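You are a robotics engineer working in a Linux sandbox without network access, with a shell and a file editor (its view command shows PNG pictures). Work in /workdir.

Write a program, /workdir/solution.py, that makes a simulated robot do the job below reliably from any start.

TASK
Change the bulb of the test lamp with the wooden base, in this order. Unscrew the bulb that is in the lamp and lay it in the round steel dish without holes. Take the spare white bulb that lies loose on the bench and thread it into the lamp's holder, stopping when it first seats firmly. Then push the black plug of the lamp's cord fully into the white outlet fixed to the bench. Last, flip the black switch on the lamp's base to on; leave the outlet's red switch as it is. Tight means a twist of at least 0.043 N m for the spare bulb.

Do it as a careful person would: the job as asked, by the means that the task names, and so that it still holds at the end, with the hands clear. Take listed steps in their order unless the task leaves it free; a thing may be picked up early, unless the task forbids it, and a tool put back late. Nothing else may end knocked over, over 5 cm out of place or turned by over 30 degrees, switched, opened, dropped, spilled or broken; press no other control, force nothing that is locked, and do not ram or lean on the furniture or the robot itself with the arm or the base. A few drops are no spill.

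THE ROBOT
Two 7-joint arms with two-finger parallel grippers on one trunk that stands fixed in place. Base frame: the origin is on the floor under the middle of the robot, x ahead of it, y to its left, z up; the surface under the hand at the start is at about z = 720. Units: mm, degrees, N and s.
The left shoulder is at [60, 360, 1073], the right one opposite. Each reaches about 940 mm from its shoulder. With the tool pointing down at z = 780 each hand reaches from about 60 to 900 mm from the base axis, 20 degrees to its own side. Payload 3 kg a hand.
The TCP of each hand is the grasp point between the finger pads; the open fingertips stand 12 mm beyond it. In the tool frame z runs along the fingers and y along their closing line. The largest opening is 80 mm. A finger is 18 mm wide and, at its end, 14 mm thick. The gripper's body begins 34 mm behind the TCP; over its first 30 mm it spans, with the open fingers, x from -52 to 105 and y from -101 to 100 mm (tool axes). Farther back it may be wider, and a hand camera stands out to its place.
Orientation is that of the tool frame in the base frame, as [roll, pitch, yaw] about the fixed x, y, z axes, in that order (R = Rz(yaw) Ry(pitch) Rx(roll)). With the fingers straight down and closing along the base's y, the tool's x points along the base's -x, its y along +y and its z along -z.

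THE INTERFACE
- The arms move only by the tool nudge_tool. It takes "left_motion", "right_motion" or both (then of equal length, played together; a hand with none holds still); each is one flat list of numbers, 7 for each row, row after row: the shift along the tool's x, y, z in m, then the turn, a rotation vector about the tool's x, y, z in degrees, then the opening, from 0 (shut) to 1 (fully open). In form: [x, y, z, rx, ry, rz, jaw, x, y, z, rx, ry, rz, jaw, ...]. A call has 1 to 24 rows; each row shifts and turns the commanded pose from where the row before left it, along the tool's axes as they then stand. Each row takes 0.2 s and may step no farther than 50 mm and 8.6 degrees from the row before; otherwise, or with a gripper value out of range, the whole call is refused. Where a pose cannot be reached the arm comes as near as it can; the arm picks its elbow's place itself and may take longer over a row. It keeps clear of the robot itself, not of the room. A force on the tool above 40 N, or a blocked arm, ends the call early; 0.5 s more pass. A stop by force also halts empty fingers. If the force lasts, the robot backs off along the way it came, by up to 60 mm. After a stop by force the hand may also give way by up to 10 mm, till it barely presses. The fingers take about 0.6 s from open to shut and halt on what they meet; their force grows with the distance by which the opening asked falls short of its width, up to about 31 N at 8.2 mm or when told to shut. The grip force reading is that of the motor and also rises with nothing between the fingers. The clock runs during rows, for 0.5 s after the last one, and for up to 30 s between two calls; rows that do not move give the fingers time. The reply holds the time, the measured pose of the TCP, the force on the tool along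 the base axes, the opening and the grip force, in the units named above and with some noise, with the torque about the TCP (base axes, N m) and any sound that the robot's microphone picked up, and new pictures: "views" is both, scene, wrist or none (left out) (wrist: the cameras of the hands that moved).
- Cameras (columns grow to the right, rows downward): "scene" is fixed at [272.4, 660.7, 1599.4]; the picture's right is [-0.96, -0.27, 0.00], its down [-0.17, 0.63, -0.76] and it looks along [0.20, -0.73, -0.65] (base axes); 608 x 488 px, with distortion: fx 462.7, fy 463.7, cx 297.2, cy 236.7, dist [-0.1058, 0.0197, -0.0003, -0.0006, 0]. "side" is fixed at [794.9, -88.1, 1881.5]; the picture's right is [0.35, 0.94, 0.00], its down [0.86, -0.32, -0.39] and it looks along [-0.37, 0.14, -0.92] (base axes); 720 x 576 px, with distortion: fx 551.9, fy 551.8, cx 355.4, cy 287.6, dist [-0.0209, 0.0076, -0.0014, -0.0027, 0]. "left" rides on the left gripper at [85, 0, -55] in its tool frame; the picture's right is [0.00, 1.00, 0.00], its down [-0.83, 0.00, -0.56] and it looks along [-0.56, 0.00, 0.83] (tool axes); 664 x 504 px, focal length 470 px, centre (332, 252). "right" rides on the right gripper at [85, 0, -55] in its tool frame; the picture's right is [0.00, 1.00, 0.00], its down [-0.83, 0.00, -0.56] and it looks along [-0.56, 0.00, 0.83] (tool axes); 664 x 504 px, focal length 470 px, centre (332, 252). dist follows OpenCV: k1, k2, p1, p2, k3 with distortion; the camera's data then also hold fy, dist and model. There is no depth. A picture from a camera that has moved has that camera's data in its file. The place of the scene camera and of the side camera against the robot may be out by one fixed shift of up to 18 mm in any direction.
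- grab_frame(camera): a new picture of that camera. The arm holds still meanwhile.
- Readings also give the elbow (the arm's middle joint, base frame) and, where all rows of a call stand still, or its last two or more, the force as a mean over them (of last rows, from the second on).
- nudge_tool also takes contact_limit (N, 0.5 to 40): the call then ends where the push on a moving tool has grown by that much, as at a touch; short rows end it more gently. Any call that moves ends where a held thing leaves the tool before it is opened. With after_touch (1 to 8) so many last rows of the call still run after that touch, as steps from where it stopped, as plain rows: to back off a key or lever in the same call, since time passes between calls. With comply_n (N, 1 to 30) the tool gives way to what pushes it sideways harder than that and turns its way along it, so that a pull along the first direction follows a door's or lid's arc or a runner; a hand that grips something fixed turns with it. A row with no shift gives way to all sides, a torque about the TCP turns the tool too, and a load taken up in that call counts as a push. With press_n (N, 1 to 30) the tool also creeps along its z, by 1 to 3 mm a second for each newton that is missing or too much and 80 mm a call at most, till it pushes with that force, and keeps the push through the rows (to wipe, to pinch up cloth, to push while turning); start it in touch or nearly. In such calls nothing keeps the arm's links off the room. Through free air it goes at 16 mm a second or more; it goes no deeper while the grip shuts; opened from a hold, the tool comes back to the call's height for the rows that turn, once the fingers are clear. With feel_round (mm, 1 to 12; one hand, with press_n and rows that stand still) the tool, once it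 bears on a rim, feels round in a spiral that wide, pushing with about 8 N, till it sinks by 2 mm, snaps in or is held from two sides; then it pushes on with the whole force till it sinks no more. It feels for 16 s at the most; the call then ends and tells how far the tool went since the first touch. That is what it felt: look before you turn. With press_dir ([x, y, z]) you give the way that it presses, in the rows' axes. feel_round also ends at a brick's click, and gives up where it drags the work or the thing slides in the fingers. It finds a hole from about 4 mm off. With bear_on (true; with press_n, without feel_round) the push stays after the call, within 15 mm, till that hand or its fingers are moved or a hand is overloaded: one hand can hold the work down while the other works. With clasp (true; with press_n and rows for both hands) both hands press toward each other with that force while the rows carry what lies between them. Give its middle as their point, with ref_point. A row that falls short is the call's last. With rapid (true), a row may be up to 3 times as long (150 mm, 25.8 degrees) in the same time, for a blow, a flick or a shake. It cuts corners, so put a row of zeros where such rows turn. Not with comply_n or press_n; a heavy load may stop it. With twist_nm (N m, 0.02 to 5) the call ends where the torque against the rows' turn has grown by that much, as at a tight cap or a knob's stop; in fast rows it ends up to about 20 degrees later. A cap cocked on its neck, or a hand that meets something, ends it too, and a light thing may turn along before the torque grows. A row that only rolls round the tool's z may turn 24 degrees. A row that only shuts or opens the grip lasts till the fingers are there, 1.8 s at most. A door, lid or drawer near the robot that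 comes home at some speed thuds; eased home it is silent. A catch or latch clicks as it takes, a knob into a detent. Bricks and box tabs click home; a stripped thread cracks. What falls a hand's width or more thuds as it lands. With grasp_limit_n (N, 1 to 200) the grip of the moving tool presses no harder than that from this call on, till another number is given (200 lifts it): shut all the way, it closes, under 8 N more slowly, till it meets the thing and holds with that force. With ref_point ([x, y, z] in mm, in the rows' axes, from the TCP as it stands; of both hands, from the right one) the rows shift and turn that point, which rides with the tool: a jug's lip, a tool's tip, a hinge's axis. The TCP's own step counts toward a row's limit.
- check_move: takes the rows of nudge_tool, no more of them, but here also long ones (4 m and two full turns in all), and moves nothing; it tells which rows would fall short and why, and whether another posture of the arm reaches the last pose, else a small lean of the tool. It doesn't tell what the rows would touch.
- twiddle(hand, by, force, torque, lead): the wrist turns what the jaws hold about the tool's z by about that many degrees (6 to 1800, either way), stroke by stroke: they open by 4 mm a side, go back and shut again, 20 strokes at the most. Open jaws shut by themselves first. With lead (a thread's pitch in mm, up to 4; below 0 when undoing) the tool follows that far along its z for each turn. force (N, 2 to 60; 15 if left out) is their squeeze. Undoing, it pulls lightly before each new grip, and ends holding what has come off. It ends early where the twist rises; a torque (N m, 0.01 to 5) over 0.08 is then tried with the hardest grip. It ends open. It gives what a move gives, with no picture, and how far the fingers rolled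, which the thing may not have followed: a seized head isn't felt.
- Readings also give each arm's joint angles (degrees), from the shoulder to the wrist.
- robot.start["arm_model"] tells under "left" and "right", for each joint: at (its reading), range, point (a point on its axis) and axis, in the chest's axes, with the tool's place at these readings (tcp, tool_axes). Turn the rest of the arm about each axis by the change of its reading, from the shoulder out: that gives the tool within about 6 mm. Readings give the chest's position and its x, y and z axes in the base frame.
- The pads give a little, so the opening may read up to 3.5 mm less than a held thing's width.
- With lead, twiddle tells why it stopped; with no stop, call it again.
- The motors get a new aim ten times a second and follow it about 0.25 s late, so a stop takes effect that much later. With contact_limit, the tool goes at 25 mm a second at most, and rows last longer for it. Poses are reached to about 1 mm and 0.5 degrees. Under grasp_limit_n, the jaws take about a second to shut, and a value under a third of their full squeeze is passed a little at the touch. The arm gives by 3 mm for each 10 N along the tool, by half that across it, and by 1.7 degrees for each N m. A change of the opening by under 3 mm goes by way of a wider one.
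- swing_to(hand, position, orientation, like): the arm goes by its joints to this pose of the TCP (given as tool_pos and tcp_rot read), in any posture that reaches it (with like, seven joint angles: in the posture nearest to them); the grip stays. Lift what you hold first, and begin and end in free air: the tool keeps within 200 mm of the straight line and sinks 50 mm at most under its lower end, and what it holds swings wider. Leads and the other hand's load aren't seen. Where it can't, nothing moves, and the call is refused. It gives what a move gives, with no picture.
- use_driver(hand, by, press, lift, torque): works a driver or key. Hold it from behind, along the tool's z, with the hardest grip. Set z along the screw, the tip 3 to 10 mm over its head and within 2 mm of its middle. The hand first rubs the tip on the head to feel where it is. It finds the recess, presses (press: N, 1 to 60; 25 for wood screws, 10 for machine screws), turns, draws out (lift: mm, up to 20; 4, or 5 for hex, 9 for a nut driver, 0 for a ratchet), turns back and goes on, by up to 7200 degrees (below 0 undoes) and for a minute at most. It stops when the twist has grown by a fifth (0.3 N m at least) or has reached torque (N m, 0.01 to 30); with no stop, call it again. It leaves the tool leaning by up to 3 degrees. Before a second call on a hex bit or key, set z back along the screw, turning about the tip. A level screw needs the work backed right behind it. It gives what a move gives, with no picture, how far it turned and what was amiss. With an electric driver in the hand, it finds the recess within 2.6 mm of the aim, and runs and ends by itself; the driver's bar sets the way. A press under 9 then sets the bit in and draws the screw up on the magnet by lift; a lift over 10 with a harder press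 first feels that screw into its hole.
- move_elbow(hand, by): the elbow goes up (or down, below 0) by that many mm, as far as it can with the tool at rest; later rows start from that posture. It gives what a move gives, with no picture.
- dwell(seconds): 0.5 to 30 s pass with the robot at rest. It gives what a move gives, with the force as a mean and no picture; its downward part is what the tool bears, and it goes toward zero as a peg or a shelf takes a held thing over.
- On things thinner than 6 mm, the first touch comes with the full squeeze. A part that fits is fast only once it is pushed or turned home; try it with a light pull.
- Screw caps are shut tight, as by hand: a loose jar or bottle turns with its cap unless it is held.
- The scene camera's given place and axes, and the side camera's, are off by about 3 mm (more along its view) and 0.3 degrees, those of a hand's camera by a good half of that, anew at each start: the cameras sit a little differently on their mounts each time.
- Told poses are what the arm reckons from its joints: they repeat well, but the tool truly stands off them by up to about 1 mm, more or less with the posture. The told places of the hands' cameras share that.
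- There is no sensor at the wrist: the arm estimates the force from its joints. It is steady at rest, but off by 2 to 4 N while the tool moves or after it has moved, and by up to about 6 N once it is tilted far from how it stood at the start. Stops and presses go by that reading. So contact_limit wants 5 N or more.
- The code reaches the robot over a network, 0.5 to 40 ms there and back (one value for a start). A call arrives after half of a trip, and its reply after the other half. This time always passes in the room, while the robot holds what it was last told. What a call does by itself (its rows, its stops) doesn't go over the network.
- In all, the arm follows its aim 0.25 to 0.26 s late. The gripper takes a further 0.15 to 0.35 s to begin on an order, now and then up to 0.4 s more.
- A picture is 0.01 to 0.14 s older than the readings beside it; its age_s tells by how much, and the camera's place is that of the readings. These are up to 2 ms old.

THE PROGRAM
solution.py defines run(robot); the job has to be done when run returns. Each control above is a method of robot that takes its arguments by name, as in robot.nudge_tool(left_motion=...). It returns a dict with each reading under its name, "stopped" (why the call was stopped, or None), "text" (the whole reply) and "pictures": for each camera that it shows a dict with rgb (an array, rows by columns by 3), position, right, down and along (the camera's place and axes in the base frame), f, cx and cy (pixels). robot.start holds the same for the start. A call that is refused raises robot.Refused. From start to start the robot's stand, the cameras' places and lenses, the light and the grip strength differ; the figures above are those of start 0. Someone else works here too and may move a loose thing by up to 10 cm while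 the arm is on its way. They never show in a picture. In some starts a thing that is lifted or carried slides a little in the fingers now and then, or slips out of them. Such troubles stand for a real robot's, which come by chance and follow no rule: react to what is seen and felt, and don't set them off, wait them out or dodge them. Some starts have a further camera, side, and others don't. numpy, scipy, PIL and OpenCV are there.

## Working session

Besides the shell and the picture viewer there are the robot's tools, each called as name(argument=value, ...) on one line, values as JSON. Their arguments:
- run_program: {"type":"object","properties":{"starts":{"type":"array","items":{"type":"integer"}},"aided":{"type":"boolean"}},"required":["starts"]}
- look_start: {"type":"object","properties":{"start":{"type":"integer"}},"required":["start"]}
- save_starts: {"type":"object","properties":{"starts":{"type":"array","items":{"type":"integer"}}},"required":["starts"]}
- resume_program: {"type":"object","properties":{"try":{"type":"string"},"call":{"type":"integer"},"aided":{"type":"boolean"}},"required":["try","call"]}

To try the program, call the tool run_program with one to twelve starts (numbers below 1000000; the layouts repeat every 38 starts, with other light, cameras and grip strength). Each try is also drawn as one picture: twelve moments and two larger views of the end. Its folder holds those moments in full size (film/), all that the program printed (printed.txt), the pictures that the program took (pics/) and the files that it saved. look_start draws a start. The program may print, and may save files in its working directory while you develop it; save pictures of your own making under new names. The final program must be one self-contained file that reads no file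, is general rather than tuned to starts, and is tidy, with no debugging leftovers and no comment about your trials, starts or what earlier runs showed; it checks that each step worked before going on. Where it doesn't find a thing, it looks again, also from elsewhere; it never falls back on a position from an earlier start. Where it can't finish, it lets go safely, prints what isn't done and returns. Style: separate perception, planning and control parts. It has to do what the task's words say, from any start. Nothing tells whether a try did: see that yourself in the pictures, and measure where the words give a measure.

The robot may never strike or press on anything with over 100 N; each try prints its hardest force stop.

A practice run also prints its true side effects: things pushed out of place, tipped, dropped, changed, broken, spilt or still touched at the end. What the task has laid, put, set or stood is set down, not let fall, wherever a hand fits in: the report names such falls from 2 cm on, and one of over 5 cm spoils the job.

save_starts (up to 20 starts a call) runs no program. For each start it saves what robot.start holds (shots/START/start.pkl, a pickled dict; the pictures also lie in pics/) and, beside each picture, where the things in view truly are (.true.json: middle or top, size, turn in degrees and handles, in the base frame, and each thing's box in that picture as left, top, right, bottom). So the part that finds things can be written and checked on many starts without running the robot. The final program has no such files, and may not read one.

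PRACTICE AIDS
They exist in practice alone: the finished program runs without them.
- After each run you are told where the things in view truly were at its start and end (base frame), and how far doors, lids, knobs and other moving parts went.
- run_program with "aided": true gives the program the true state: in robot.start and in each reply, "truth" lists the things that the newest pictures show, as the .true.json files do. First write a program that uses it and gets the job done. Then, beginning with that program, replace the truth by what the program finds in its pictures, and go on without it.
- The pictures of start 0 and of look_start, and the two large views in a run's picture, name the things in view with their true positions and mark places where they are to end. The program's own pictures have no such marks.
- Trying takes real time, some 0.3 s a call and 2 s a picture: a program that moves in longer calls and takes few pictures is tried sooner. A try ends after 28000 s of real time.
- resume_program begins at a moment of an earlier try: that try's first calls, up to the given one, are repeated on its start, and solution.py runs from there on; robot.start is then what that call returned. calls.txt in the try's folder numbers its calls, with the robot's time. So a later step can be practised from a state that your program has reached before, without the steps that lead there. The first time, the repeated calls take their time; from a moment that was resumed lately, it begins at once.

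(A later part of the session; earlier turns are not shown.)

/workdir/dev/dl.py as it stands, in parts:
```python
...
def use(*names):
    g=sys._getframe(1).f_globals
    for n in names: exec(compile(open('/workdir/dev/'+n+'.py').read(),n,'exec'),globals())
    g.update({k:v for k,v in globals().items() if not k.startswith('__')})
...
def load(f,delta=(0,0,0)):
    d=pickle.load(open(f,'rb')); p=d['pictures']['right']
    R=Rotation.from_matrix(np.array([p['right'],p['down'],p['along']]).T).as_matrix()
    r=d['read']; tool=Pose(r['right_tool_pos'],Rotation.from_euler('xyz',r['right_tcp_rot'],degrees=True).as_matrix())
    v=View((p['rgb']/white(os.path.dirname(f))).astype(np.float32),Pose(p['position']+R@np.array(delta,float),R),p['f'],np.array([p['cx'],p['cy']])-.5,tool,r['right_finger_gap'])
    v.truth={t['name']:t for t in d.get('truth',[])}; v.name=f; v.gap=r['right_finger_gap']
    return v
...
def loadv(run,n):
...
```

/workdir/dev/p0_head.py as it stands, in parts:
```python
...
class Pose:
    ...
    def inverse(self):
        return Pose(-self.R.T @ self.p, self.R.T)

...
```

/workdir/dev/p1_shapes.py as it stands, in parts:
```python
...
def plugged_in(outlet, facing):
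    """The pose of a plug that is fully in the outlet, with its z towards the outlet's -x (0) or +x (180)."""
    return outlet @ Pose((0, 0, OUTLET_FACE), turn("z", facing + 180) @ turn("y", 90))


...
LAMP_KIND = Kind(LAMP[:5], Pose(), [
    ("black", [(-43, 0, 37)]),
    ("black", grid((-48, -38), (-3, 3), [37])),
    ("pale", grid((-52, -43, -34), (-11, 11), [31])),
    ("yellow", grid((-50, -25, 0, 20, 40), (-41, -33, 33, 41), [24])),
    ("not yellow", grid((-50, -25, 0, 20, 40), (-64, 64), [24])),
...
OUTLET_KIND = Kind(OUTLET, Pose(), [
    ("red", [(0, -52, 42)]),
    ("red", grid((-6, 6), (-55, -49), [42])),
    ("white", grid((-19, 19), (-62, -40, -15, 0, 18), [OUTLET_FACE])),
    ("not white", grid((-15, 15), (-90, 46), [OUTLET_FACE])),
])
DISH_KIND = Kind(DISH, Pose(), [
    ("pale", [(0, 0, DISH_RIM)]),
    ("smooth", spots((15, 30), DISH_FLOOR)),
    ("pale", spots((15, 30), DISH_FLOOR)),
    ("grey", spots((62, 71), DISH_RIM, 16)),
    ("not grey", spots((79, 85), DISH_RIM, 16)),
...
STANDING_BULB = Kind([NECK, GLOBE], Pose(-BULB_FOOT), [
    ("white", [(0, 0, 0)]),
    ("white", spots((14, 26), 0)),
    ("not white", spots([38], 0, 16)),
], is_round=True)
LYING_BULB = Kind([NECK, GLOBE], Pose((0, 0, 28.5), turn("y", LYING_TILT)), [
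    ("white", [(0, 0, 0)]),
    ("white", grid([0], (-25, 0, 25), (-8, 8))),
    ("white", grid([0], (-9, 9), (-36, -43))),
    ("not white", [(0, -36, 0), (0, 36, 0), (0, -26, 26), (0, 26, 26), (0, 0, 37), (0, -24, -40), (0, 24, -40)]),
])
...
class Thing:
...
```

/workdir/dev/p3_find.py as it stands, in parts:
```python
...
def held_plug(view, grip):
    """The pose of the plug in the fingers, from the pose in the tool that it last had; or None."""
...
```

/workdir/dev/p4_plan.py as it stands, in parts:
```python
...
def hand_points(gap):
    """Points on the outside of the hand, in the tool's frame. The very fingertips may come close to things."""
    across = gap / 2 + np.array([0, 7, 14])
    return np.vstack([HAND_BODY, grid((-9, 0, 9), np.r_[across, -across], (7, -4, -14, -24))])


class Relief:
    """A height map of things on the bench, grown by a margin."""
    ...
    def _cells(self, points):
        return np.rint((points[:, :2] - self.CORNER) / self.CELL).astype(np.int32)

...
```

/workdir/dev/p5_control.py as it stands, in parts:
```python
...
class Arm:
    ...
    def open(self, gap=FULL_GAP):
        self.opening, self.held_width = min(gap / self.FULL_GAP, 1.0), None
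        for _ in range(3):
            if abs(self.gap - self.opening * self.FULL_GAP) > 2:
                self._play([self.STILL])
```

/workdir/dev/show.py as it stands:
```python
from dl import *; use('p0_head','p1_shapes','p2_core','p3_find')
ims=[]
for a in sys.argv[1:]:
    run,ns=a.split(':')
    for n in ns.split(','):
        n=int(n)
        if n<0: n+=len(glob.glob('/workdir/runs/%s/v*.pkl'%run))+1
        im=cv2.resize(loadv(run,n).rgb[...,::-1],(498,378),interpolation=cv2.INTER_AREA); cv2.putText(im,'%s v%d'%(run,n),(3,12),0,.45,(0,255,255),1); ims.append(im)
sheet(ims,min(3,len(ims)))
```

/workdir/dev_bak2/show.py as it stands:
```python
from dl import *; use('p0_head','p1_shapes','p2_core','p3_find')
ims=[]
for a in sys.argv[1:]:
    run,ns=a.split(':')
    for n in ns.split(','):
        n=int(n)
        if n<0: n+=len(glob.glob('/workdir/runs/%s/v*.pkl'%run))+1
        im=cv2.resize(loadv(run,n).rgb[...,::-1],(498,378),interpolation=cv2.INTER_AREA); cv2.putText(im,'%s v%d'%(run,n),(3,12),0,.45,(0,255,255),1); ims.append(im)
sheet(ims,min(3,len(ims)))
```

run_program(starts=[0,1,2,3,4,5,6,7], aided=true)

```text
start 0: the program ran to its end; ended at 133 s after 120 calls; force stops 0; side effects: none; picture: runs/022_start0/film.png
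truly, at the start (base frame, mm): test lamp middle [695.0, -130.0, 751.0], turned -90.0 degrees; lamp bulb middle [700.0, -130.0, 812.0], turned -90.0 degrees; parts dish top [480.0, 190.0, 734.0], turned -90.0 degrees; black lamp plug middle [535.0, -59.0, 727.0], turned -150.0 degrees; bench outlet middle [907.0, 19.0, 927.0], turned -90.0 degrees; lamp switch middle [656.0, -130.0, 755.0], turned to -12.0 degrees (shut -12.0, open 12.0)
truly, at the end (base frame, mm): test lamp middle [695.0, -129.0, 751.0], turned -88.0 degrees; lamp bulb middle [588.0, -118.0, 769.0], turned -114.0 degrees; parts dish top [480.0, 190.0, 734.0], turned -90.0 degrees; black lamp plug middle [535.0, -59.0, 727.0], turned -150.0 degrees; bench outlet middle [907.0, 19.0, 927.0], turned -90.0 degrees; lamp switch middle [657.0, -130.0, 755.0], turned to -12.0 degrees (shut -12.0, open 12.0); spare bulb middle [340.0, -50.0, 769.0], turned -90.0 degrees; outlet switch middle [621.0, -2.0, 759.0], turned to 12.0 degrees (shut -12.0, open 12.0); insulating tape roll middle [340.0, -250.0, 729.0], turned -90.0 degrees; lamp cord middle [584.0, -276.0, 723.0]; kitchen scale tare button middle [684.0, -395.0, 739.0], slid to -0.0 (shut 0.0, open 2.0); steel parts dish middle [480.0, 190.0, 741.0], turned -90.0 degrees; kitchen scale middle [770.0, -340.0, 729.0], turned -90.0 degrees
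truly, parts that move: lamp switch turns from -12 (shut) to 12 (open) degrees: -12 at the start, -12 to -12 on the way, -12 at the end; outlet switch turns from -12 (shut) to 12 (open) degrees: 12 at the start, 12 to 12 on the way, 12 at the end; kitchen scale tare button slides from 0 (shut) to 2 (open) mm: -0 at the start, -0 to -0 on the way, -0 at the end; black-plug drawer slides from 0 (shut) to 117 (open) mm: 0 at the start, 0 to 0 on the way, 0 at the end; blue-plug drawer slides from 0 (shut) to 117 (open) mm: 0 at the start, 0 to 0 on the way, 0 at the end; grey-plug drawer slides from 0 (shut) to 117 (open) mm: 0 at the start, 0 to 0 on the way, 0 at the end; passed-goods drawer slides from 0 (shut) to 117 (open) mm: 0 at the start, 0 to 0 on the way, 0 at the end; green-plug drawer slides from 0 (shut) to 117 (open) mm: 0 at the start, 0 to 0 on the way, 0 at the end
INJECT old abort
Setback: test.
Setback: the hand cannot get to where it is needed.
Setback: the hand cannot get to where it is needed.
Setback: the hand cannot get to where it is needed.
Setback: the hand cannot get to where it is needed.
Setback: the hand cannot get to where it is needed.
Setback: the hand cannot get to where it is needed.
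Setback: the hand cannot get to where it is needed.
Stopped, as the hand cannot get to where it is needed. Not done: laying the old bulb in the dish, threading the spare bulb in, plugging the lamp in, switching the lamp on.
t=133 pics=30 calls=120 mount [ 85.9  -0.2 -55.7]

start 1: the program ran to its end; ended at 161 s after 116 calls; force stops 0; side effects: lamp bulb was dropped, not set down; picture: runs/022_start1/film.png
truly, at the start (base frame, mm): test lamp middle [695.0, -230.0, 751.0], turned -90.0 degrees; lamp bulb middle [700.0, -230.0, 812.0], turned -90.0 degrees; parts dish top [480.0, 90.0, 734.0], turned -90.0 degrees; black lamp plug middle [535.0, -159.0, 727.0], turned -150.0 degrees; bench outlet middle [907.0, -81.0, 927.0], turned -90.0 degrees; lamp switch middle [656.0, -230.0, 755.0], turned to -12.0 degrees (shut -12.0, open 12.0)
truly, at the end (base frame, mm): test lamp middle [696.0, -230.0, 751.0], turned -90.0 degrees; lamp bulb middle [384.0, 122.0, 744.0], turned -14.0 degrees; parts dish top [480.0, 90.0, 734.0], turned -90.0 degrees; black lamp plug middle [535.0, -159.0, 727.0], turned -150.0 degrees; bench outlet middle [907.0, -81.0, 927.0], turned -90.0 degrees; lamp switch middle [657.0, -230.0, 755.0], turned to -12.0 degrees (shut -12.0, open 12.0); spare bulb middle [340.0, -150.0, 769.0], turned -90.0 degrees; outlet switch middle [621.0, -102.0, 759.0], turned to 11.9 degrees (shut -12.0, open 12.0); steel parts dish middle [480.0, 90.0, 741.0], turned -90.0 degrees; insulating tape roll middle [340.0, -350.0, 729.0], turned -90.0 degrees; lamp cord middle [584.0, -376.0, 723.0]; kitchen scale tare button middle [684.0, -495.0, 739.0], slid to -0.0 (shut 0.0, open 2.0)
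truly, parts that move: lamp switch turns from -12 (shut) to 12 (open) degrees: -12 at the start, -12 to -12 on the way, -12 at the end; outlet switch turns from -12 (shut) to 12 (open) degrees: 12 at the start, 11.9 to 12 on the way, 11.9 at the end; kitchen scale tare button slides from 0 (shut) to 2 (open) mm: -0 at the start, -0 to -0 on the way, -0 at the end; black-plug drawer slides from 0 (shut) to 117 (open) mm: 0 at the start, 0 to 0 on the way, 0 at the end; blue-plug drawer slides from 0 (shut) to 117 (open) mm: 0 at the start, 0 to 0 on the way, 0 at the end; grey-plug drawer slides from 0 (shut) to 117 (open) mm: 0 at the start, 0 to 0 on the way, 0 at the end; passed-goods drawer slides from 0 (shut) to 117 (open) mm: 0 at the start, 0 to 0 on the way, 0 at the end; green-plug drawer slides from 0 (shut) to 117 (open) mm: 0 at the start, 0 to 0 on the way, 0 at the end
INJECT old drop
INJECT drop at row 4 of 11
Setback: what the hand held has slipped out.
Setback: the hand cannot get to where it is needed.
Setback: the hand cannot get to where it is needed.
Setback: the hand cannot get to where it is needed.
Setback: the hand cannot get to where it is needed.
Setback: the hand cannot get to where it is needed.
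Setback: the hand cannot get to where it is needed.
Setback: the hand cannot get to where it is needed.
Stopped, as the hand cannot get to where it is needed. Not done: laying the old bulb in the dish, threading the spare bulb in, plugging the lamp in, switching the lamp on.
t=162 pics=40 calls=116 mount [ 85.3   0.5 -53.6]

start 2: the program ran to its end; ended at 155 s after 116 calls; force stops 0; side effects: lamp bulb was dropped, not set down; lamp bulb was let fall 10 cm into its place; picture: runs/022_start2/film.png
truly, at the start (base frame, mm): test lamp middle [695.0, -180.0, 751.0], turned -90.0 degrees; lamp bulb middle [700.0, -180.0, 812.0], turned -90.0 degrees; parts dish top [480.0, 140.0, 734.0], turned -90.0 degrees; black lamp plug middle [535.0, -109.0, 727.0], turned -150.0 degrees; bench outlet middle [907.0, -31.0, 927.0], turned -90.0 degrees; lamp switch middle [656.0, -180.0, 755.0], turned to -12.0 degrees (shut -12.0, open 12.0)
truly, at the end (base frame, mm): test lamp middle [696.0, -180.0, 751.0], turned -90.0 degrees; lamp bulb middle [663.0, -100.0, 744.0], turned -76.0 degrees; parts dish top [480.0, 140.0, 734.0], turned -90.0 degrees; black lamp plug middle [535.0, -109.0, 727.0], turned -150.0 degrees; bench outlet middle [907.0, -31.0, 927.0], turned -90.0 degrees; lamp switch middle [658.0, -180.0, 755.0], turned to -12.0 degrees (shut -12.0, open 12.0); spare bulb middle [340.0, -100.0, 769.0], turned -90.0 degrees; outlet switch middle [621.0, -52.0, 759.0], turned to 12.0 degrees (shut -12.0, open 12.0); insulating tape roll middle [340.0, -300.0, 729.0], turned -90.0 degrees; lamp cord middle [584.0, -326.0, 723.0]; steel parts dish middle [480.0, 140.0, 741.0], turned -90.0 degrees; kitchen scale tare button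 middle [684.0, -445.0, 739.0], slid to -0.0 (shut 0.0, open 2.0); kitchen scale middle [770.0, -390.0, 729.0], turned -90.0 degrees
truly, parts that move: lamp switch turns from -12 (shut) to 12 (open) degrees: -12 at the start, -12 to -12 on the way, -12 at the end; outlet switch turns from -12 (shut) to 12 (open) degrees: 12 at the start, 12 to 12 on the way, 12 at the end; kitchen scale tare button slides from 0 (shut) to 2 (open) mm: -0 at the start, -0 to -0 on the way, -0 at the end; black-plug drawer slides from 0 (shut) to 117 (open) mm: 0 at the start, 0 to 0 on the way, 0 at the end; blue-plug drawer slides from 0 (shut) to 117 (open) mm: 0 at the start, 0 to 0 on the way, 0 at the end; grey-plug drawer slides from 0 (shut) to 117 (open) mm: 0 at the start, 0 to 0 on the way, 0 at the end; passed-goods drawer slides from 0 (shut) to 117 (open) mm: 0 at the start, 0 to 0 on the way, 0 at the end; green-plug drawer slides from 0 (shut) to 117 (open) mm: 0 at the start, 0 to 0 on the way, 0 at the end
INJECT old drop
INJECT drop at row 2 of 11
Setback: what the hand held has slipped out.
Setback: the hand cannot get to where it is needed.
Setback: the hand cannot get to where it is needed.
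Setback: the hand cannot get to where it is needed.
Setback: the hand cannot get to where it is needed.
Setback: the hand cannot get to where it is needed.
Setback: the hand cannot get to where it is needed.
Setback: the hand cannot get to where it is needed.
Stopped, as the hand cannot get to where it is needed. Not done: laying the old bulb in the dish, threading the spare bulb in, plugging the lamp in, switching the lamp on.
t=155 pics=40 calls=116 mount [ 86.   -0.3 -55.2]

start 3: the program ran to its end; ended at 132 s after 118 calls; force stops 0; side effects: none; picture: runs/022_start3/film.png
truly, at the start (base frame, mm): test lamp middle [695.0, -130.0, 751.0], turned -90.0 degrees; lamp bulb middle [700.0, -130.0, 812.0], turned -90.0 degrees; parts dish top [480.0, 190.0, 734.0], turned -90.0 degrees; black lamp plug middle [535.0, -59.0, 727.0], turned -150.0 degrees; bench outlet middle [907.0, 19.0, 927.0], turned -90.0 degrees; lamp switch middle [656.0, -130.0, 755.0], turned to -12.0 degrees (shut -12.0, open 12.0)
truly, at the end (base frame, mm): test lamp middle [695.0, -130.0, 751.0], turned -90.0 degrees; lamp bulb middle [609.0, -80.0, 769.0], turned -135.0 degrees; parts dish top [480.0, 190.0, 734.0], turned -90.0 degrees; black lamp plug middle [535.0, -59.0, 727.0], turned -150.0 degrees; bench outlet middle [907.0, 19.0, 927.0], turned -90.0 degrees; lamp switch middle [657.0, -130.0, 755.0], turned to -12.0 degrees (shut -12.0, open 12.0); spare bulb middle [340.0, -50.0, 769.0], turned -90.0 degrees; lamp cord middle [584.0, -276.0, 723.0]; insulating tape roll middle [340.0, -250.0, 729.0], turned -90.0 degrees; outlet switch middle [621.0, -2.0, 759.0], turned to 12.0 degrees (shut -12.0, open 12.0); kitchen scale tare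 button middle [684.0, -395.0, 739.0], slid to -0.0 (shut 0.0, open 2.0); steel parts dish middle [480.0, 190.0, 741.0], turned -90.0 degrees; kitchen scale middle [770.0, -340.0, 729.0], turned -90.0 degrees
truly, parts that move: lamp switch turns from -12 (shut) to 12 (open) degrees: -12 at the start, -12 to -12 on the way, -12 at the end; outlet switch turns from -12 (shut) to 12 (open) degrees: 12 at the start, 12 to 12 on the way, 12 at the end; kitchen scale tare button slides from 0 (shut) to 2 (open) mm: -0 at the start, -0 to -0 on the way, -0 at the end; black-plug drawer slides from 0 (shut) to 117 (open) mm: 0 at the start, 0 to 0 on the way, 0 at the end; blue-plug drawer slides from 0 (shut) to 117 (open) mm: 0 at the start, 0 to 0 on the way, 0 at the end; grey-plug drawer slides from 0 (shut) to 117 (open) mm: 0 at the start, 0 to 0 on the way, 0 at the end; passed-goods drawer slides from 0 (shut) to 117 (open) mm: 0 at the start, 0 to 0 on the way, 0 at the end; green-plug drawer slides from 0 (shut) to 117 (open) mm: 0 at the start, 0 to 0 on the way, 0 at the end
INJECT old abort
Setback: test.
Setback: the hand cannot get to where it is needed.
Setback: the hand cannot get to where it is needed.
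Setback: the hand cannot get to where it is needed.
Setback: the hand cannot get to where it is needed.
Setback: the hand cannot get to where it is needed.
Setback: the hand cannot get to where it is needed.
Setback: the hand cannot get to where it is needed.
Stopped, as the hand cannot get to where it is needed. Not done: laying the old bulb in the dish, threading the spare bulb in, plugging the lamp in, switching the lamp on.
t=132 pics=29 calls=118 mount [ 85.1   0.1 -54.1]

start 4: the program ran to its end; ended at 171 s after 160 calls; force stops 0; side effects: none; picture: runs/022_start4/film.png
truly, at the start (base frame, mm): test lamp middle [695.0, -230.0, 751.0], turned -90.0 degrees; lamp bulb middle [700.0, -230.0, 812.0], turned -90.0 degrees; parts dish top [480.0, 90.0, 734.0], turned -90.0 degrees; black lamp plug middle [535.0, -159.0, 727.0], turned -150.0 degrees; bench outlet middle [907.0, -81.0, 927.0], turned -90.0 degrees; lamp switch middle [656.0, -230.0, 755.0], turned to -12.0 degrees (shut -12.0, open 12.0)
truly, at the end (base frame, mm): test lamp middle [696.0, -230.0, 751.0], turned -89.0 degrees; lamp bulb middle [873.0, -53.0, 744.0], turned -39.0 degrees; parts dish top [480.0, 90.0, 734.0], turned -90.0 degrees; black lamp plug middle [535.0, -159.0, 727.0], turned -150.0 degrees; bench outlet middle [907.0, -81.0, 927.0], turned -90.0 degrees; lamp switch middle [658.0, -231.0, 755.0], turned to -12.0 degrees (shut -12.0, open 12.0); spare bulb middle [340.0, -150.0, 769.0], turned -90.0 degrees; outlet switch middle [621.0, -102.0, 759.0], turned to 12.0 degrees (shut -12.0, open 12.0); steel parts dish middle [480.0, 90.0, 741.0], turned -90.0 degrees; insulating tape roll middle [340.0, -350.0, 729.0], turned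 -90.0 degrees; lamp cord middle [584.0, -376.0, 723.0]; kitchen scale tare button middle [684.0, -495.0, 739.0], slid to -0.0 (shut 0.0, open 2.0)
truly, parts that move: lamp switch turns from -12 (shut) to 12 (open) degrees: -12 at the start, -12 to -12 on the way, -12 at the end; outlet switch turns from -12 (shut) to 12 (open) degrees: 12 at the start, 12 to 12 on the way, 12 at the end; kitchen scale tare button slides from 0 (shut) to 2 (open) mm: -0 at the start, -0 to -0 on the way, -0 at the end; black-plug drawer slides from 0 (shut) to 117 (open) mm: 0 at the start, 0 to 0 on the way, 0 at the end; blue-plug drawer slides from 0 (shut) to 117 (open) mm: 0 at the start, 0 to 0 on the way, 0 at the end; grey-plug drawer slides from 0 (shut) to 117 (open) mm: 0 at the start, 0 to 0 on the way, 0 at the end; passed-goods drawer slides from 0 (shut) to 117 (open) mm: 0 at the start, 0 to 0 on the way, 0 at the end; green-plug drawer slides from 0 (shut) to 117 (open) mm: 0 at the start, 0 to 0 on the way, 0 at the end
INJECT old drop
INJECT drop at row 3 of 11
Setback: what the hand held has slipped out.
Setback: the hand cannot get to where it is needed.
Setback: the hand cannot get to where it is needed.
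Setback: the hand cannot get to where it is needed.
Setback: the hand cannot get to where it is needed.
Setback: the hand cannot get to where it is needed.
Setback: the hand cannot get to where it is needed.
Setback: the hand cannot get to where it is needed.
Stopped, as the hand cannot get to where it is needed. Not done: laying the old bulb in the dish, threading the spare bulb in, plugging the lamp in, switching the lamp on.
t=171 pics=45 calls=160 mount [ 85.5   1.8 -54.2]

start 5: the program ran to its end; ended at 409 s after 369 calls; force stops 0; side effects: none; picture: runs/022_start5/film.png
truly, at the start (base frame, mm): test lamp middle [695.0, -180.0, 751.0], turned -90.0 degrees; lamp bulb middle [700.0, -180.0, 812.0], turned -90.0 degrees; parts dish top [480.0, 140.0, 734.0], turned -90.0 degrees; black lamp plug middle [535.0, -109.0, 727.0], turned -150.0 degrees; bench outlet middle [907.0, -31.0, 927.0], turned -90.0 degrees; lamp switch middle [656.0, -180.0, 755.0], turned to -12.0 degrees (shut -12.0, open 12.0)
truly, at the end (base frame, mm): test lamp middle [696.0, -181.0, 751.0], turned -100.0 degrees; lamp bulb middle [476.0, 144.0, 758.0], turned -96.0 degrees; parts dish top [480.0, 140.0, 734.0], turned -90.0 degrees; black lamp plug middle [620.0, 1.0, 766.0], turned -90.0 degrees; bench outlet middle [907.0, -31.0, 927.0], turned -90.0 degrees; lamp switch middle [659.0, -174.0, 755.0], turned to 12.0 degrees (shut -12.0, open 12.0); spare bulb middle [701.0, -182.0, 812.0], turned 74.0 degrees; lamp cord middle [561.0, -181.0, 742.0]; outlet switch middle [621.0, -52.0, 759.0], turned to 12.0 degrees (shut -12.0, open 12.0); insulating tape roll middle [340.0, -301.0, 729.0], turned -91.0 degrees; kitchen scale tare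 button middle [684.0, -445.0, 739.0], slid to -0.0 (shut 0.0, open 2.0); kitchen scale middle [770.0, -390.0, 729.0], turned -90.0 degrees; steel parts dish middle [480.0, 140.0, 741.0], turned -90.0 degrees
truly, parts that move: lamp switch turns from -12 (shut) to 12 (open) degrees: -12 at the start, -12 to 12 on the way, 12 at the end; outlet switch turns from -12 (shut) to 12 (open) degrees: 12 at the start, 12 to 12 on the way, 12 at the end; kitchen scale tare button slides from 0 (shut) to 2 (open) mm: -0 at the start, -0 to -0 on the way, -0 at the end; black-plug drawer slides from 0 (shut) to 117 (open) mm: 0 at the start, 0 to 0 on the way, 0 at the end; blue-plug drawer slides from 0 (shut) to 117 (open) mm: 0 at the start, 0 to 0 on the way, 0 at the end; grey-plug drawer slides from 0 (shut) to 117 (open) mm: 0 at the start, 0 to 0 on the way, 0 at the end; passed-goods drawer slides from 0 (shut) to 117 (open) mm: 0 at the start, 0 to 0 on the way, 0 at the end; green-plug drawer slides from 0 (shut) to 117 (open) mm: 0 at the start, 0 to 0 on the way, 0 at the end
INJECT old abort
Setback: test.
INJECT spare abort
Setback: test.
Setback: the hand cannot get to where it is needed.
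Setback: the hand cannot get to where it is needed.
Setback: the plug is not fully in.
Done: the old bulb lies in the dish, and the lamp is lit.
t=409 pics=109 calls=369 mount [ 85.2   1.8 -57.3]

start 6: the program ran to its end; ended at 167 s after 127 calls; force stops 0; side effects: lamp bulb was dropped, not set down; picture: runs/022_start6/film.png
truly, at the start (base frame, mm): test lamp middle [695.0, -130.0, 751.0], turned -90.0 degrees; lamp bulb middle [700.0, -130.0, 812.0], turned -90.0 degrees; parts dish top [480.0, 190.0, 734.0], turned -90.0 degrees; black lamp plug middle [535.0, -59.0, 727.0], turned -150.0 degrees; bench outlet middle [907.0, 19.0, 927.0], turned -90.0 degrees; lamp switch middle [656.0, -130.0, 755.0], turned to -12.0 degrees (shut -12.0, open 12.0)
truly, at the end (base frame, mm): test lamp middle [695.0, -130.0, 751.0], turned -90.0 degrees; lamp bulb middle [376.0, 5.0, 745.0], turned -84.0 degrees; parts dish top [480.0, 190.0, 734.0], turned -90.0 degrees; black lamp plug middle [535.0, -59.0, 727.0], turned -150.0 degrees; bench outlet middle [907.0, 19.0, 927.0], turned -90.0 degrees; lamp switch middle [657.0, -130.0, 755.0], turned to -12.0 degrees (shut -12.0, open 12.0); spare bulb middle [340.0, -50.0, 770.0], turned -90.0 degrees; lamp cord middle [583.0, -276.0, 723.0]; insulating tape roll middle [340.0, -250.0, 729.0], turned -90.0 degrees; outlet switch middle [621.0, -2.0, 759.0], turned to 12.0 degrees (shut -12.0, open 12.0); kitchen scale tare button middle [684.0, -395.0, 739.0], slid to -0.0 (shut 0.0, open 2.0); steel parts dish middle [480.0, 190.0, 741.0], turned -90.0 degrees; kitchen scale middle [770.0, -340.0, 729.0], turned -90.0 degrees
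truly, parts that move: lamp switch turns from -12 (shut) to 12 (open) degrees: -12 at the start, -12 to -12 on the way, -12 at the end; outlet switch turns from -12 (shut) to 12 (open) degrees: 12 at the start, 12 to 12 on the way, 12 at the end; kitchen scale tare button slides from 0 (shut) to 2 (open) mm: -0 at the start, -0 to -0 on the way, -0 at the end; black-plug drawer slides from 0 (shut) to 117 (open) mm: 0 at the start, 0 to 0 on the way, 0 at the end; blue-plug drawer slides from 0 (shut) to 117 (open) mm: 0 at the start, 0 to 0 on the way, 0 at the end; grey-plug drawer slides from 0 (shut) to 117 (open) mm: 0 at the start, 0 to 0 on the way, 0 at the end; passed-goods drawer slides from 0 (shut) to 117 (open) mm: 0 at the start, 0 to 0 on the way, 0 at the end; green-plug drawer slides from 0 (shut) to 117 (open) mm: 0 at the start, 0 to 0 on the way, 0 at the end
INJECT old drop
INJECT drop at row 5 of 11
Setback: what the hand held has slipped out.
Setback: the hand cannot get to where it is needed.
Setback: the hand cannot get to where it is needed.
Setback: the hand cannot get to where it is needed.
Setback: the hand cannot get to where it is needed.
Setback: the hand cannot get to where it is needed.
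Setback: the hand cannot get to where it is needed.
Setback: the hand cannot get to where it is needed.
Stopped, as the hand cannot get to where it is needed. Not done: laying the old bulb in the dish, threading the spare bulb in, plugging the lamp in, switching the lamp on.
t=167 pics=45 calls=127 mount [ 85.5   0.5 -58.7]

start 7: the program ran to its end; ended at 154 s after 117 calls; force stops 0; side effects: lamp bulb was dropped, not set down; lamp bulb was let fall 10 cm into its place; picture: runs/022_start7/film.png
truly, at the start (base frame, mm): test lamp middle [695.0, -230.0, 751.0], turned -90.0 degrees; lamp bulb middle [700.0, -230.0, 812.0], turned -90.0 degrees; parts dish top [480.0, 90.0, 734.0], turned -90.0 degrees; black lamp plug middle [535.0, -159.0, 727.0], turned -150.0 degrees; bench outlet middle [907.0, -81.0, 927.0], turned -90.0 degrees; lamp switch middle [656.0, -230.0, 755.0], turned to -12.0 degrees (shut -12.0, open 12.0)
truly, at the end (base frame, mm): test lamp middle [696.0, -231.0, 751.0], turned -90.0 degrees; lamp bulb middle [655.0, -158.0, 745.0], turned -76.0 degrees; parts dish top [480.0, 90.0, 734.0], turned -90.0 degrees; black lamp plug middle [535.0, -159.0, 727.0], turned -150.0 degrees; bench outlet middle [907.0, -81.0, 927.0], turned -90.0 degrees; lamp switch middle [657.0, -231.0, 755.0], turned to -12.0 degrees (shut -12.0, open 12.0); spare bulb middle [340.0, -150.0, 769.0], turned -90.0 degrees; outlet switch middle [620.0, -102.0, 759.0], turned to 12.0 degrees (shut -12.0, open 12.0); steel parts dish middle [480.0, 90.0, 741.0], turned -90.0 degrees; insulating tape roll middle [340.0, -350.0, 729.0], turned -90.0 degrees; lamp cord middle [584.0, -376.0, 723.0]; kitchen scale tare button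 middle [684.0, -495.0, 739.0], slid to -0.0 (shut 0.0, open 2.0)
truly, parts that move: lamp switch turns from -12 (shut) to 12 (open) degrees: -12 at the start, -12 to -12 on the way, -12 at the end; outlet switch turns from -12 (shut) to 12 (open) degrees: 12 at the start, 12 to 12 on the way, 12 at the end; kitchen scale tare button slides from 0 (shut) to 2 (open) mm: -0 at the start, -0 to -0 on the way, -0 at the end; black-plug drawer slides from 0 (shut) to 117 (open) mm: 0 at the start, 0 to 0 on the way, 0 at the end; blue-plug drawer slides from 0 (shut) to 117 (open) mm: 0 at the start, 0 to 0 on the way, 0 at the end; passed-goods drawer slides from 0 (shut) to 117 (open) mm: 0 at the start, 0 to 0 on the way, 0 at the end; grey-plug drawer slides from 0 (shut) to 117 (open) mm: 0 at the start, 0 to 0 on the way, 0 at the end; green-plug drawer slides from 0 (shut) to 117 (open) mm: 0 at the start, 0 to 0 on the way, 0 at the end
INJECT old drop
INJECT drop at row 2 of 11
Setback: what the hand held has slipped out.
Setback: the hand cannot get to where it is needed.
Setback: the hand cannot get to where it is needed.
Setback: the hand cannot get to where it is needed.
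Setback: the hand cannot get to where it is needed.
Setback: the hand cannot get to where it is needed.
Setback: the hand cannot get to where it is needed.
Setback: the hand cannot get to where it is needed.
Stopped, as the hand cannot get to where it is needed. Not done: laying the old bulb in the dish, threading the spare bulb in, plugging the lamp in, switching the lamp on.
t=154 pics=41 calls=117 mount [ 83.9  -1.1 -52.8]
```

```bash
cd /workdir/dev; python3 show.py 022_start1:-1 022_start2:-1 022_start4:-1 022_start6:-1 022_start7:-1 022_start0:-1; sed -n '/>> plug_in/,$p' ../runs/022_start5/log.txt | grep -v "chk every\|mv move\|mv open\|held_plug" | head -75 | cut -c1-190
```

```text
 264.4 c255 >> plug_in
 264.4 c255 >> pick_up_plug
 264.4 c255 >> home_in plug _
 266.9 c258    follow v92 ()  -> P[ 530.7 -100.5  727.1] h120.0 t0.0
 266.9 c258 >> home_in plug _
 269.4 c261    follow v93 ()  -> P[ 530.6 -100.6  725.9] h120.8 t0.0
 269.4 c262 >> grasp_plug P[ 539.1 -114.7  736.5] h120.8 t135.0 (23, 31)
 276.2 c265     mv touch {'contact_limit': 8} [538.6, -114.6, 736.1] [180.0, -44.8, 120.8] F [2.2, -2.1, -0.4] Tz 0.04 g 45.1  
 276.2 c265 >> take plug (_, _, _, _) 200 (23, 31)
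 277.9 c266     mv close {'grasp_limit_n': 200} [538.6, -114.8, 736.0] [-180.0, -44.8, 121.2] F [1.8, -1.6, -0.6] Tz 0.08 g 27.4  
 279.4 c267 >> enter_outlet
 279.4 c267 >> line_up_with_outlet (0, 0)
 283.0 c270       TRUE black lamp plug [615.0, -3.0, 815.0] -90.0 9
 283.0 c270    follow v94 (_, _, _, _)  -> P[620.2   0.1 720.8] h0.1 t0.0
 284.3 c273       TRUE black lamp plug [617.0, -1.0, 795.0] -90.0 1
Setback: the hand cannot get to where it is needed.
 284.3 c273 >> let_go
 290.1 c276 >> set_down P[719.6 -16.3 738.3] h120.8 t144.8
 295.0 c278     mv touch {'contact_limit': 5} [719.8, -15.5, 738.5] [-179.8, -34.9, 120.8] F [0.1, -0.8, 1.1] Tz 0.13 g 26.9 stopped in row 15 (right hand): the force on the tool changed by 
 296.2 c279     mv touch {'contact_limit': 5} [719.8, -16.3, 738.2] [180.0, -35.2, 120.9] F [1.4, -0.9, 2.4] Tz 0.05 g 26.9 stopped in row 3 (right hand): the force on the tool changed by as
 296.2 c279 >> release
 304.5 c283 >> plug_in
 304.5 c283 >> pick_up_plug
 304.5 c283 >> home_in plug _
 304.5 c283 >> look_round plug
 307.1 c285       TRUE black lamp plug [713.0, -6.0, 729.0] -148.0 83
 307.1 c285    recognise v96 lamp ()  -> P[ 698.8 -181.9  720.2] h-10.2 t0.0
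 307.1 c285    recognise v96 outlet ()  -> P[617.9  -0.6 720.5] h-0.1 t0.0
 307.1 c285    recognise v96 dish ()  -> P[478.3 138.8 720.6] h0.0 t0.0
 307.1 c285    recognise v96 plug ()  -> P[705.3   2.  727.4] h124.6 t0.0
 307.1 c286     chk right hand would fall short: row 2 (row 2: the arm is stretched; short by 67.0 mm and 1.0 degrees; no clear posture reaches the last pose from here; it does wit
 311.0 c289       TRUE spare bulb [701.0, -182.0, 812.0] 74.0 0
 311.0 c289    follow v97 ()  -> P[709.1   1.  727.2] h123.8 t0.0
 311.0 c289 >> home_in plug _
Setback: the hand cannot get to where it is needed.
 311.0 c289 >> let_go
 311.0 c289 >> release
 315.0 c291 >> plug_in
 315.0 c291 >> pick_up_plug
 315.0 c291 >> shift_plug
 315.0 c291 >> home_in plug _
 315.0 c292     chk right hand would fall short: row 1 (row 1: the arm is stretched; short by 30.0 mm and 2.0 degrees; no clear posture reaches the last pose from here; it does wit
 317.3 c295    follow v98 ()  -> P[708.7   0.9 726.8] h123.8 t0.0
 317.3 c296 >> room_for_plug P[708.7   0.9 726.8] h123.8 t0.0 P[716.5 -10.7 736.5] h123.8 t180.0
 319.6 c298 >> grasp_plug P[716.5 -10.7 736.5] h123.8 t180.0 (2, 40)
 326.2 c301     mv touch {'contact_limit': 8} [717.0, -11.1, 736.1] [-179.8, 0.0, 123.5] F [-0.5, 0.1, 1.6] Tz 0.03 g 45.1  
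 326.2 c301 >> take plug (_, _, _, _) 200 (2, 40)
 327.9 c302     mv close {'grasp_limit_n': 200} [717.0, -11.1, 736.3] [-179.9, 0.0, 123.5] F [-0.7, -0.3, 1.4] Tz 0.04 g 27.4  
 331.8 c304 >> set_down P[ 490.9 -114.   736.5] h93.8 t180.0
 336.3 c306     mv touch {'contact_limit': 5} [490.4, -113.8, 736.3] [179.9, -0.2, 93.9] F [0.7, 1.3, 2.7] Tz -0.01 g 27.4 stopped in row 13 (right hand): the force on the tool changed by as
 337.4 c307     mv touch {'contact_limit': 5} [490.7, -113.8, 736.4] [-179.9, 0.1, 94.0] F [0.8, 0.4, 1.0] Tz -0.03 g 27.4 stopped in row 3 (right hand): the force on the tool changed by as 
 337.4 c307 >> release
 341.2 c310 >> home_in plug _
 344.4 c313       TRUE black lamp plug [491.0, -107.0, 727.0] -175.0 90
 344.4 c313    follow v99 ()  -> P[490.4 -96.6 727.1] h95.5 t0.0
 344.4 c313 >> home_in plug _
 347.5 c316    follow v100 ()  -> P[490.4 -97.1 726.8] h95.2 t0.0
 347.5 c317 >> grasp_plug P[ 491.9 -113.5  736.5] h95.2 t135.0 (23, 31)
 353.8 c320     mv touch {'contact_limit': 8} [491.7, -113.3, 737.4] [179.5, -45.0, 95.5] F [0.4, -0.7, 1.1] Tz 0.07 g 45.1  
 353.8 c320 >> take plug (_, _, _, _) 200 (23, 31)
 355.4 c321     mv close {'grasp_limit_n': 200} [491.7, -113.4, 737.5] [179.5, -45.0, 95.5] F [0.6, -0.4, 0.9] Tz 0.07 g 27.2  
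 357.0 c322 >> enter_outlet
 357.0 c322 >> line_up_with_outlet (0, 0)
 361.1 c325       TRUE black lamp plug [619.0, 0.0, 822.0] -90.0 1
 361.1 c325    follow v101 (_, _, _, _)  -> P[620.   -0.2 720.8] h0.0 t0.1
 362.6 c328       TRUE black lamp plug [619.0, 1.0, 795.0] -90.0 1
 363.5 c331       TRUE black lamp plug [619.0, 0.0, 788.0] -90.0 1
 364.3 c333       TRUE black lamp plug [619.0, 0.0, 786.0] -90.0 1
 366.1 c334     mv touch {'contact_limit': 10} [609.6, 0.1, 781.8] [-179.9, 46.3, -179.4] F [-1.1, -0.1, 1.6] Tz 0.01 g 27.2  
 367.7 c335     mv touch {'contact_limit': 12} [609.8, 0.2, 780.0] [180.0, 46.2, -179.4] F [-2.1, 0.4, 1.6] Tz 0.09 g 27.2  
 368.4 c336     mv press_down  [609.8, 0.2, 780.0] [180.0, 46.2, -179.4] F [-2.0, 0.5, 1.5] Tz 0.12 g 27.2  
 368.4 c336 >> release
 372.3 c339 >> measure_plug_gap
 373.2 c341       TRUE black lamp plug [620.0, 0.0, 773.0] -90.0 0
 373.2 c341    follow v105 (_, _, _, _)  -> P[619.9  -0.3 720.6] h-0.0 t0.1
```

View /tmp/m.png

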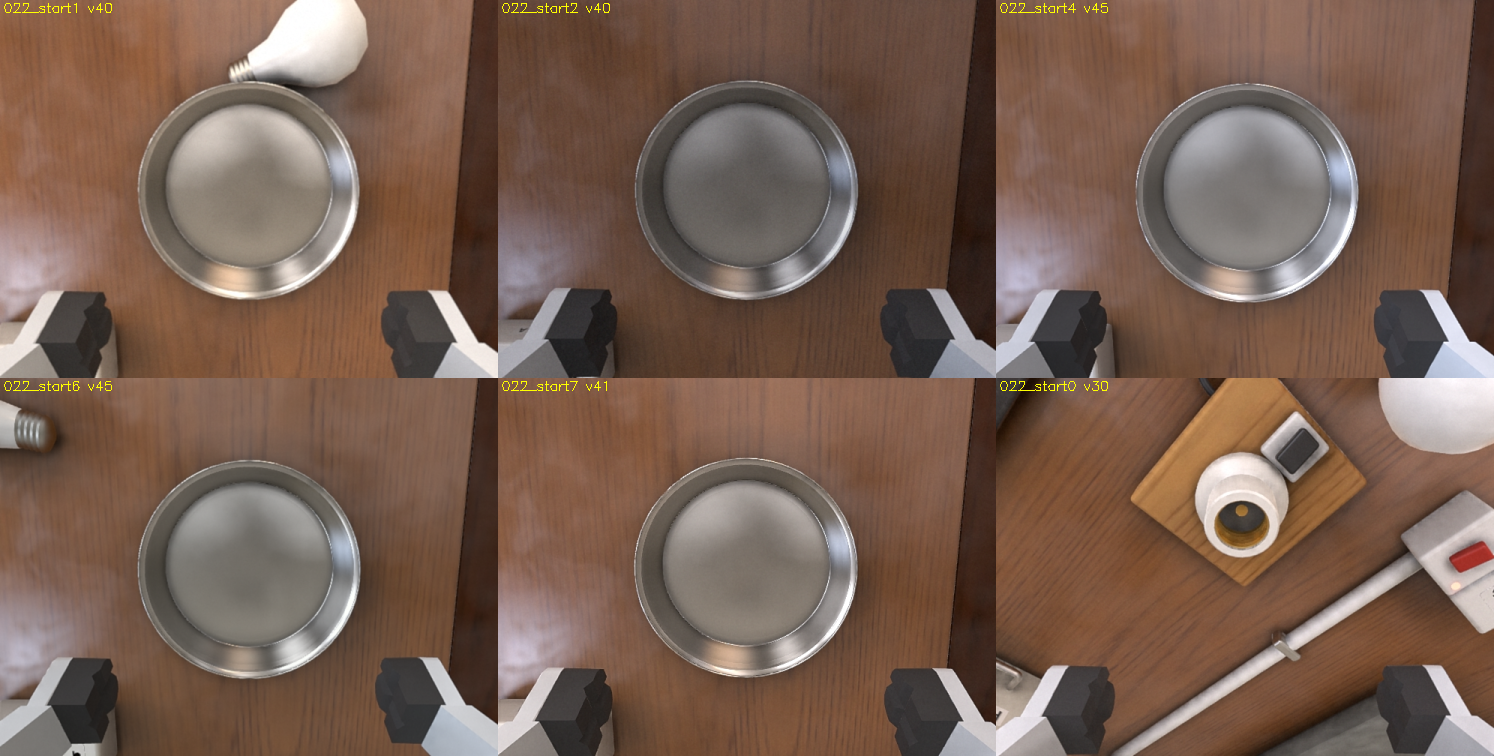

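```bash
cd /workdir/dev; cat dl.py; grep -n " c26[7-9] \| c27[0-4] " ../runs/022_start5/log.txt | cut -c1-260; cat > /tmp/t.py <<'EOF'
import sys; sys.path.insert(0,'/workdir/dev')
from dl import *; use('p0_head','p1_shapes','p2_core','p3_find','p4_plan')
import pickle
for n in (94,95):
    d=pickle.load(open('/workdir/runs/022_start5/v%03d.pkl'%n,'rb')); print({k:v[0].round() for k,v in d['things'].items()}, d['grip'][0])
EOF
python3 /tmp/t.py
```

```text
"""dev helpers"""
import pickle, glob, os, sys, numpy as np, cv2
from dataclasses import dataclass
def use(*names):
    g=sys._getframe(1).f_globals
    for n in names: exec(compile(open('/workdir/dev/'+n+'.py').read(),n,'exec'),globals())
    g.update({k:v for k,v in globals().items() if not k.startswith('__')})
@dataclass
class Part:
    tone:str
    vertices:np.ndarray
    shaded_below:float=-1e9
_w={}
def white(run):
    if run not in _w:
        im=pickle.load(open(run+'/over.pkl','rb'))['pictures']['right']['rgb'].astype(np.float32)
        im=cv2.blur(im,(5,5)).reshape(-1,3); m=im.min(1)
        lo,hi=np.percentile(m,[95,99]); c=np.median(im[(m>=lo)&(m<=hi)],0); _w[run]=c/c.mean()*255
    return _w[run]
def load(f,delta=(0,0,0)):
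    d=pickle.load(open(f,'rb')); p=d['pictures']['right']
    R=Rotation.from_matrix(np.array([p['right'],p['down'],p['along']]).T).as_matrix()
    r=d['read']; tool=Pose(r['right_tool_pos'],Rotation.from_euler('xyz',r['right_tcp_rot'],degrees=True).as_matrix())
    v=View((p['rgb']/white(os.path.dirname(f))).astype(np.float32),Pose(p['position']+R@np.array(delta,float),R),p['f'],np.array([p['cx'],p['cy']])-.5,tool,r['right_finger_gap'])
    v.truth={t['name']:t for t in d.get('truth',[])}; v.name=f; v.gap=r['right_finger_gap']
    return v
RUNS=sorted(glob.glob('/workdir/runs/013_start*'))+['/workdir/runs/012_start%d'%i for i in (1,2,3,4,6)]
def draw(v,items,size=500,pad=15,text='',in_front=()):
    pts=[]
    for parts,pose in items:
        for part,px,n,pl in visible_outlines(v,parts,pose,in_front):
            o,s=v.edges(part.tone,px,n,2); pts+=[(p,(abs(a)<1.3)&(b>LEAST_EDGE)) for p,a,b in zip(px,o,s)]
    P=np.array([p for p,_ in pts]) if pts else np.array([[0,0],[664,504]]); c=(P.min(0)+P.max(0))/2; w=(P.max(0)-P.min(0)).max()+2*pad; k=size/w
    M=np.array([[k,0,size/2-k*c[0]],[0,k,size/2-k*c[1]]])
    im=cv2.warpAffine(np.clip(v.image[...,::-1]*255,0,255).astype(np.uint8),M,(size,size),flags=cv2.INTER_CUBIC)
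    for p,ok in pts: cv2.circle(im,tuple(np.rint((M[:,:2]@p+M[:,2])*16).astype(int)),14,(0,255,0) if ok else (0,0,255),-1,cv2.LINE_AA,4)
    cv2.putText(im,'/'.join(getattr(v,'name','').split('/')[-2:])[4:-4]+' '+text,(3,12),0,.42,(0,255,255),1); return im
def sheet(ims,cols,out='/tmp/m.png'):
    ims=list(ims)
    while len(ims)%cols: ims.append(ims[0]*0)
    cv2.imwrite(out,np.vstack([np.hstack(ims[i:i+cols]) for i in range(0,len(ims),cols)]))
def calibrate(build,phi,cases,fixed=(),rounds=4,prior=1.0,minsup=.4):
    """cases: list of dict(view,guess,play,front,[pick]); refines phi (dict)."""
    keys=[k for k in phi if k not in fixed]; phi=dict(phi); phi0=dict(phi)
    for it in range(rounds):
        base=build(**phi); alt=[build(**{**phi,k:phi[k]+.05}) for k in keys]
        H=np.eye(len(keys))/prior**2; g=np.array([phi0[k]-phi[k] for k in keys])/prior**2; sup=[]; res=[]
        for c in cases:
            v=c['view']; idx=c.get('pick',range(len(base))); parts=[base[i] for i in idx]
            pose,s=fit([v],parts,c['guess'],c['play'],c.get('reach',10),c.get('front',())); c['pose']=pose; c['sup']=s; sup.append(s)
            if s<minsup: continue
            A=[];b=[];w=[]
            for part,px,n,pl in visible_outlines(v,parts,pose,c.get('front',())):
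                i=[j for j,q in enumerate(base) if q is part][0]
                o,st=v.edges(part.tone,px,n,3 if it<rounds-2 else 2)
                loc=v.camera.inverse()(pl); sl=np.c_[n,-(n*loc[:,:2]).sum(1)/loc[:,2]]; sl=(sl*v.focal/loc[:,2:])@v.camera.R.T
                uv=v.project(pose(part.vertices)); t=np.c_[-n[:,1],n[:,0]]
                i1=np.argmax((n+1e-3*t)@uv.T,1); i0=np.argmax((n-1e-3*t)@uv.T,1)
                L=((uv[i1]-uv[i0])*t).sum(1); fr=np.clip(((px-uv[i0])*t).sum(1)/np.where(abs(L)<1e-6,1,L),0,1)[:,None]
                J=np.stack([((((a[i].vertices-part.vertices)[i0]*(1-fr)+(a[i].vertices-part.vertices)[i1]*fr)@pose.R.T)*sl).sum(1)/.05 for a in alt],1)
                A.append(np.c_[sl,np.cross(pl-pose.p,sl),J]); b.append(o); w.append(np.clip(st/LEAST_EDGE-.7,0,3)/3/(1+(o/(1.0 if it<rounds-2 else .6))**2))
            A,b,w=map(np.concatenate,(A,b,w)); res.append(np.sqrt((w*b*b).sum()/w.sum()))
            N=(A.T*w)@A; r=(A.T*w)@b; pl=np.array(c['play'],float); st=1/np.r_[pl[:3],np.radians(pl[3:])]**2
            N[:6,:6]+=np.diag(st); r[:6]-=st*np.r_[pose.p-c['guess'].p,Rotation.from_matrix(pose.R@c['guess'].R.T).as_rotvec()]
            K=N[6:,:6]@np.linalg.inv(N[:6,:6]); H+=N[6:,6:]-K@N[:6,6:]; g+=r[6:]-K@r[:6]
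        d=np.linalg.solve(H,g)*1.3
        for k,x in zip(keys,d): phi[k]+=x
        print(it,'sup %.2f min %.2f res %.3f step %.2f'%(np.mean(sup),min(sup),np.mean(res),abs(d).max()),flush=True)
    print({k:round(float(x),2) for k,x in phi.items()})
    return phi
def loadv(run,n):
    if not run.startswith('/'): run='/workdir/runs/'+run
    d=pickle.load(open('%s/v%03d.pkl'%(run,n),'rb'))
    rgb=cv2.imdecode(d['png'],1)
    v=View(np.float32(rgb)/d['white'],Pose(*d['cam']),d['f'],d['c'],Pose(*d['tool']),d['gap'])
    v.truth={t['name']:t for t in d.get('truth') or []}; v.name='%s/v%03d.pkl'%(run,n); v.gap=d['gap']; v.rgb=rgb; v.d=d
    v.things={k:Pose(*x) for k,x in d['things'].items()}; v.grip=d['grip'] and Pose(*d['grip'])
    return v
453: 279.4 c267     mv move  [538.5, -115.4, 786.2] [179.8, -45.3, 121.2] F [0.9, -1.4, -1.3] Tz -0.08 g 27.4  
454: 279.4 c267 >> enter_outlet
455: 279.4 c267 >> line_up_with_outlet (0, 0)
456: 279.4 c268     chk every row is in reach
457: 283.0 c269     mv move  [607.2, -3.2, 827.2] [-179.3, 45.1, -179.7] F [0.7, 0.2, -0.7] Tz 0.05 g 26.9  
458: 283.0 c270       TRUE black lamp plug [615.0, -3.0, 815.0] -90.0 9
459: 283.0 c270    follow v94 (_, _, _, _)  -> P[620.2   0.1 720.8] h0.1 t0.0
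460: 283.0 c270    held_plug v94  -> P[614.8  -3.2 806.8] h-176.6 t80.8
461: 283.0 c271     chk every row is in reach
462: 284.3 c272     mv move  [607.3, -1.3, 805.1] [180.0, 54.5, -179.9] F [-0.1, 1.2, -1.4] Tz -0.2 g 26.9  
463: 284.3 c273       TRUE black lamp plug [617.0, -1.0, 795.0] -90.0 1
464: 284.3 c273    held_plug v95  -> P[618.   -1.1 786.1] h170.9 t89.7
466: 284.3 c273 >> let_go
467: 285.8 c274     mv move  [606.8, -1.8, 834.4] [-180.0, 54.4, 180.0] F [0.3, 0.8, -1.0] Tz -0.04 g 26.9  
{'outlet': array([616.,  -3., 720.]), 'dish': array([480., 140., 720.]), 'old bulb': array([495., 146., 763.]), 'spare bulb': array([ 700., -181.,  833.]), 'lamp': array([ 701., -182.,  720.])} [ 4.47093194  0.53158167 18.64561798]
{'outlet': array([620.,   0., 721.]), 'dish': array([480., 140., 720.]), 'old bulb': array([495., 146., 763.]), 'spare bulb': array([ 700., -181.,  833.]), 'lamp': array([ 701., -182.,  720.])} [ 9.07836787  0.17467664 19.83923733]
```

```bash
cd /workdir/dev; cat > /tmp/t.py <<'EOF'
import sys; sys.path.insert(0,'/workdir/dev')
from dl import *; use('p0_head','p1_shapes','p2_core','p3_find','p4_plan')
np.set_printoptions(precision=1,suppress=True)
v=loadv('022_start5',95); K={'outlet':OUTLET_KIND,'dish':DISH_KIND,'old bulb':LYING_BULB,'spare bulb':STANDING_BULB,'lamp':LAMP_KIND}
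T={k:Thing(K[k],p) for k,p in v.things.items()}
g=v.tool.inverse()@held_plug(v,v.grip)
rel=Relief([t for k,t in T.items() if k!='outlet'],4)
for grip in (v.grip,g):
    P=plugged_in(T['outlet'].pose,0)@grip.inverse(); print(P.p,Rotation.from_matrix(P.R).as_euler('xyz',degrees=True))
    pts=hand_points(27); pl=P(pts); c=rel._cells(pl); cl=pl[:,2]-rel.heights[c[:,1],c[:,0]]; i=np.argsort(cl)[:3]; print(cl[i],pts[i],pl[i])
EOF
python3 /tmp/t.py
```

```text
[609.4  -0.1 775.8] [179.9  54.3 180. ]
[0.7 0.7 0.8] [[113. -15. -63.]
 [113.   0. -63.]
 [113.  15. -63.]] [[492.3 -15.2 720.7]
 [492.3  -0.2 720.7]
 [492.3  14.8 720.8]]
[609.4  -0.1 775.7] [-179.9   54.7 -179.8]
[-0.2 -0.2 -0.2] [[113.  15. -63.]
 [113.   0. -63.]
 [113. -15. -63.]] [[492.7  14.7 719.8]
 [492.7  -0.3 719.8]
 [492.8 -15.3 719.8]]
```

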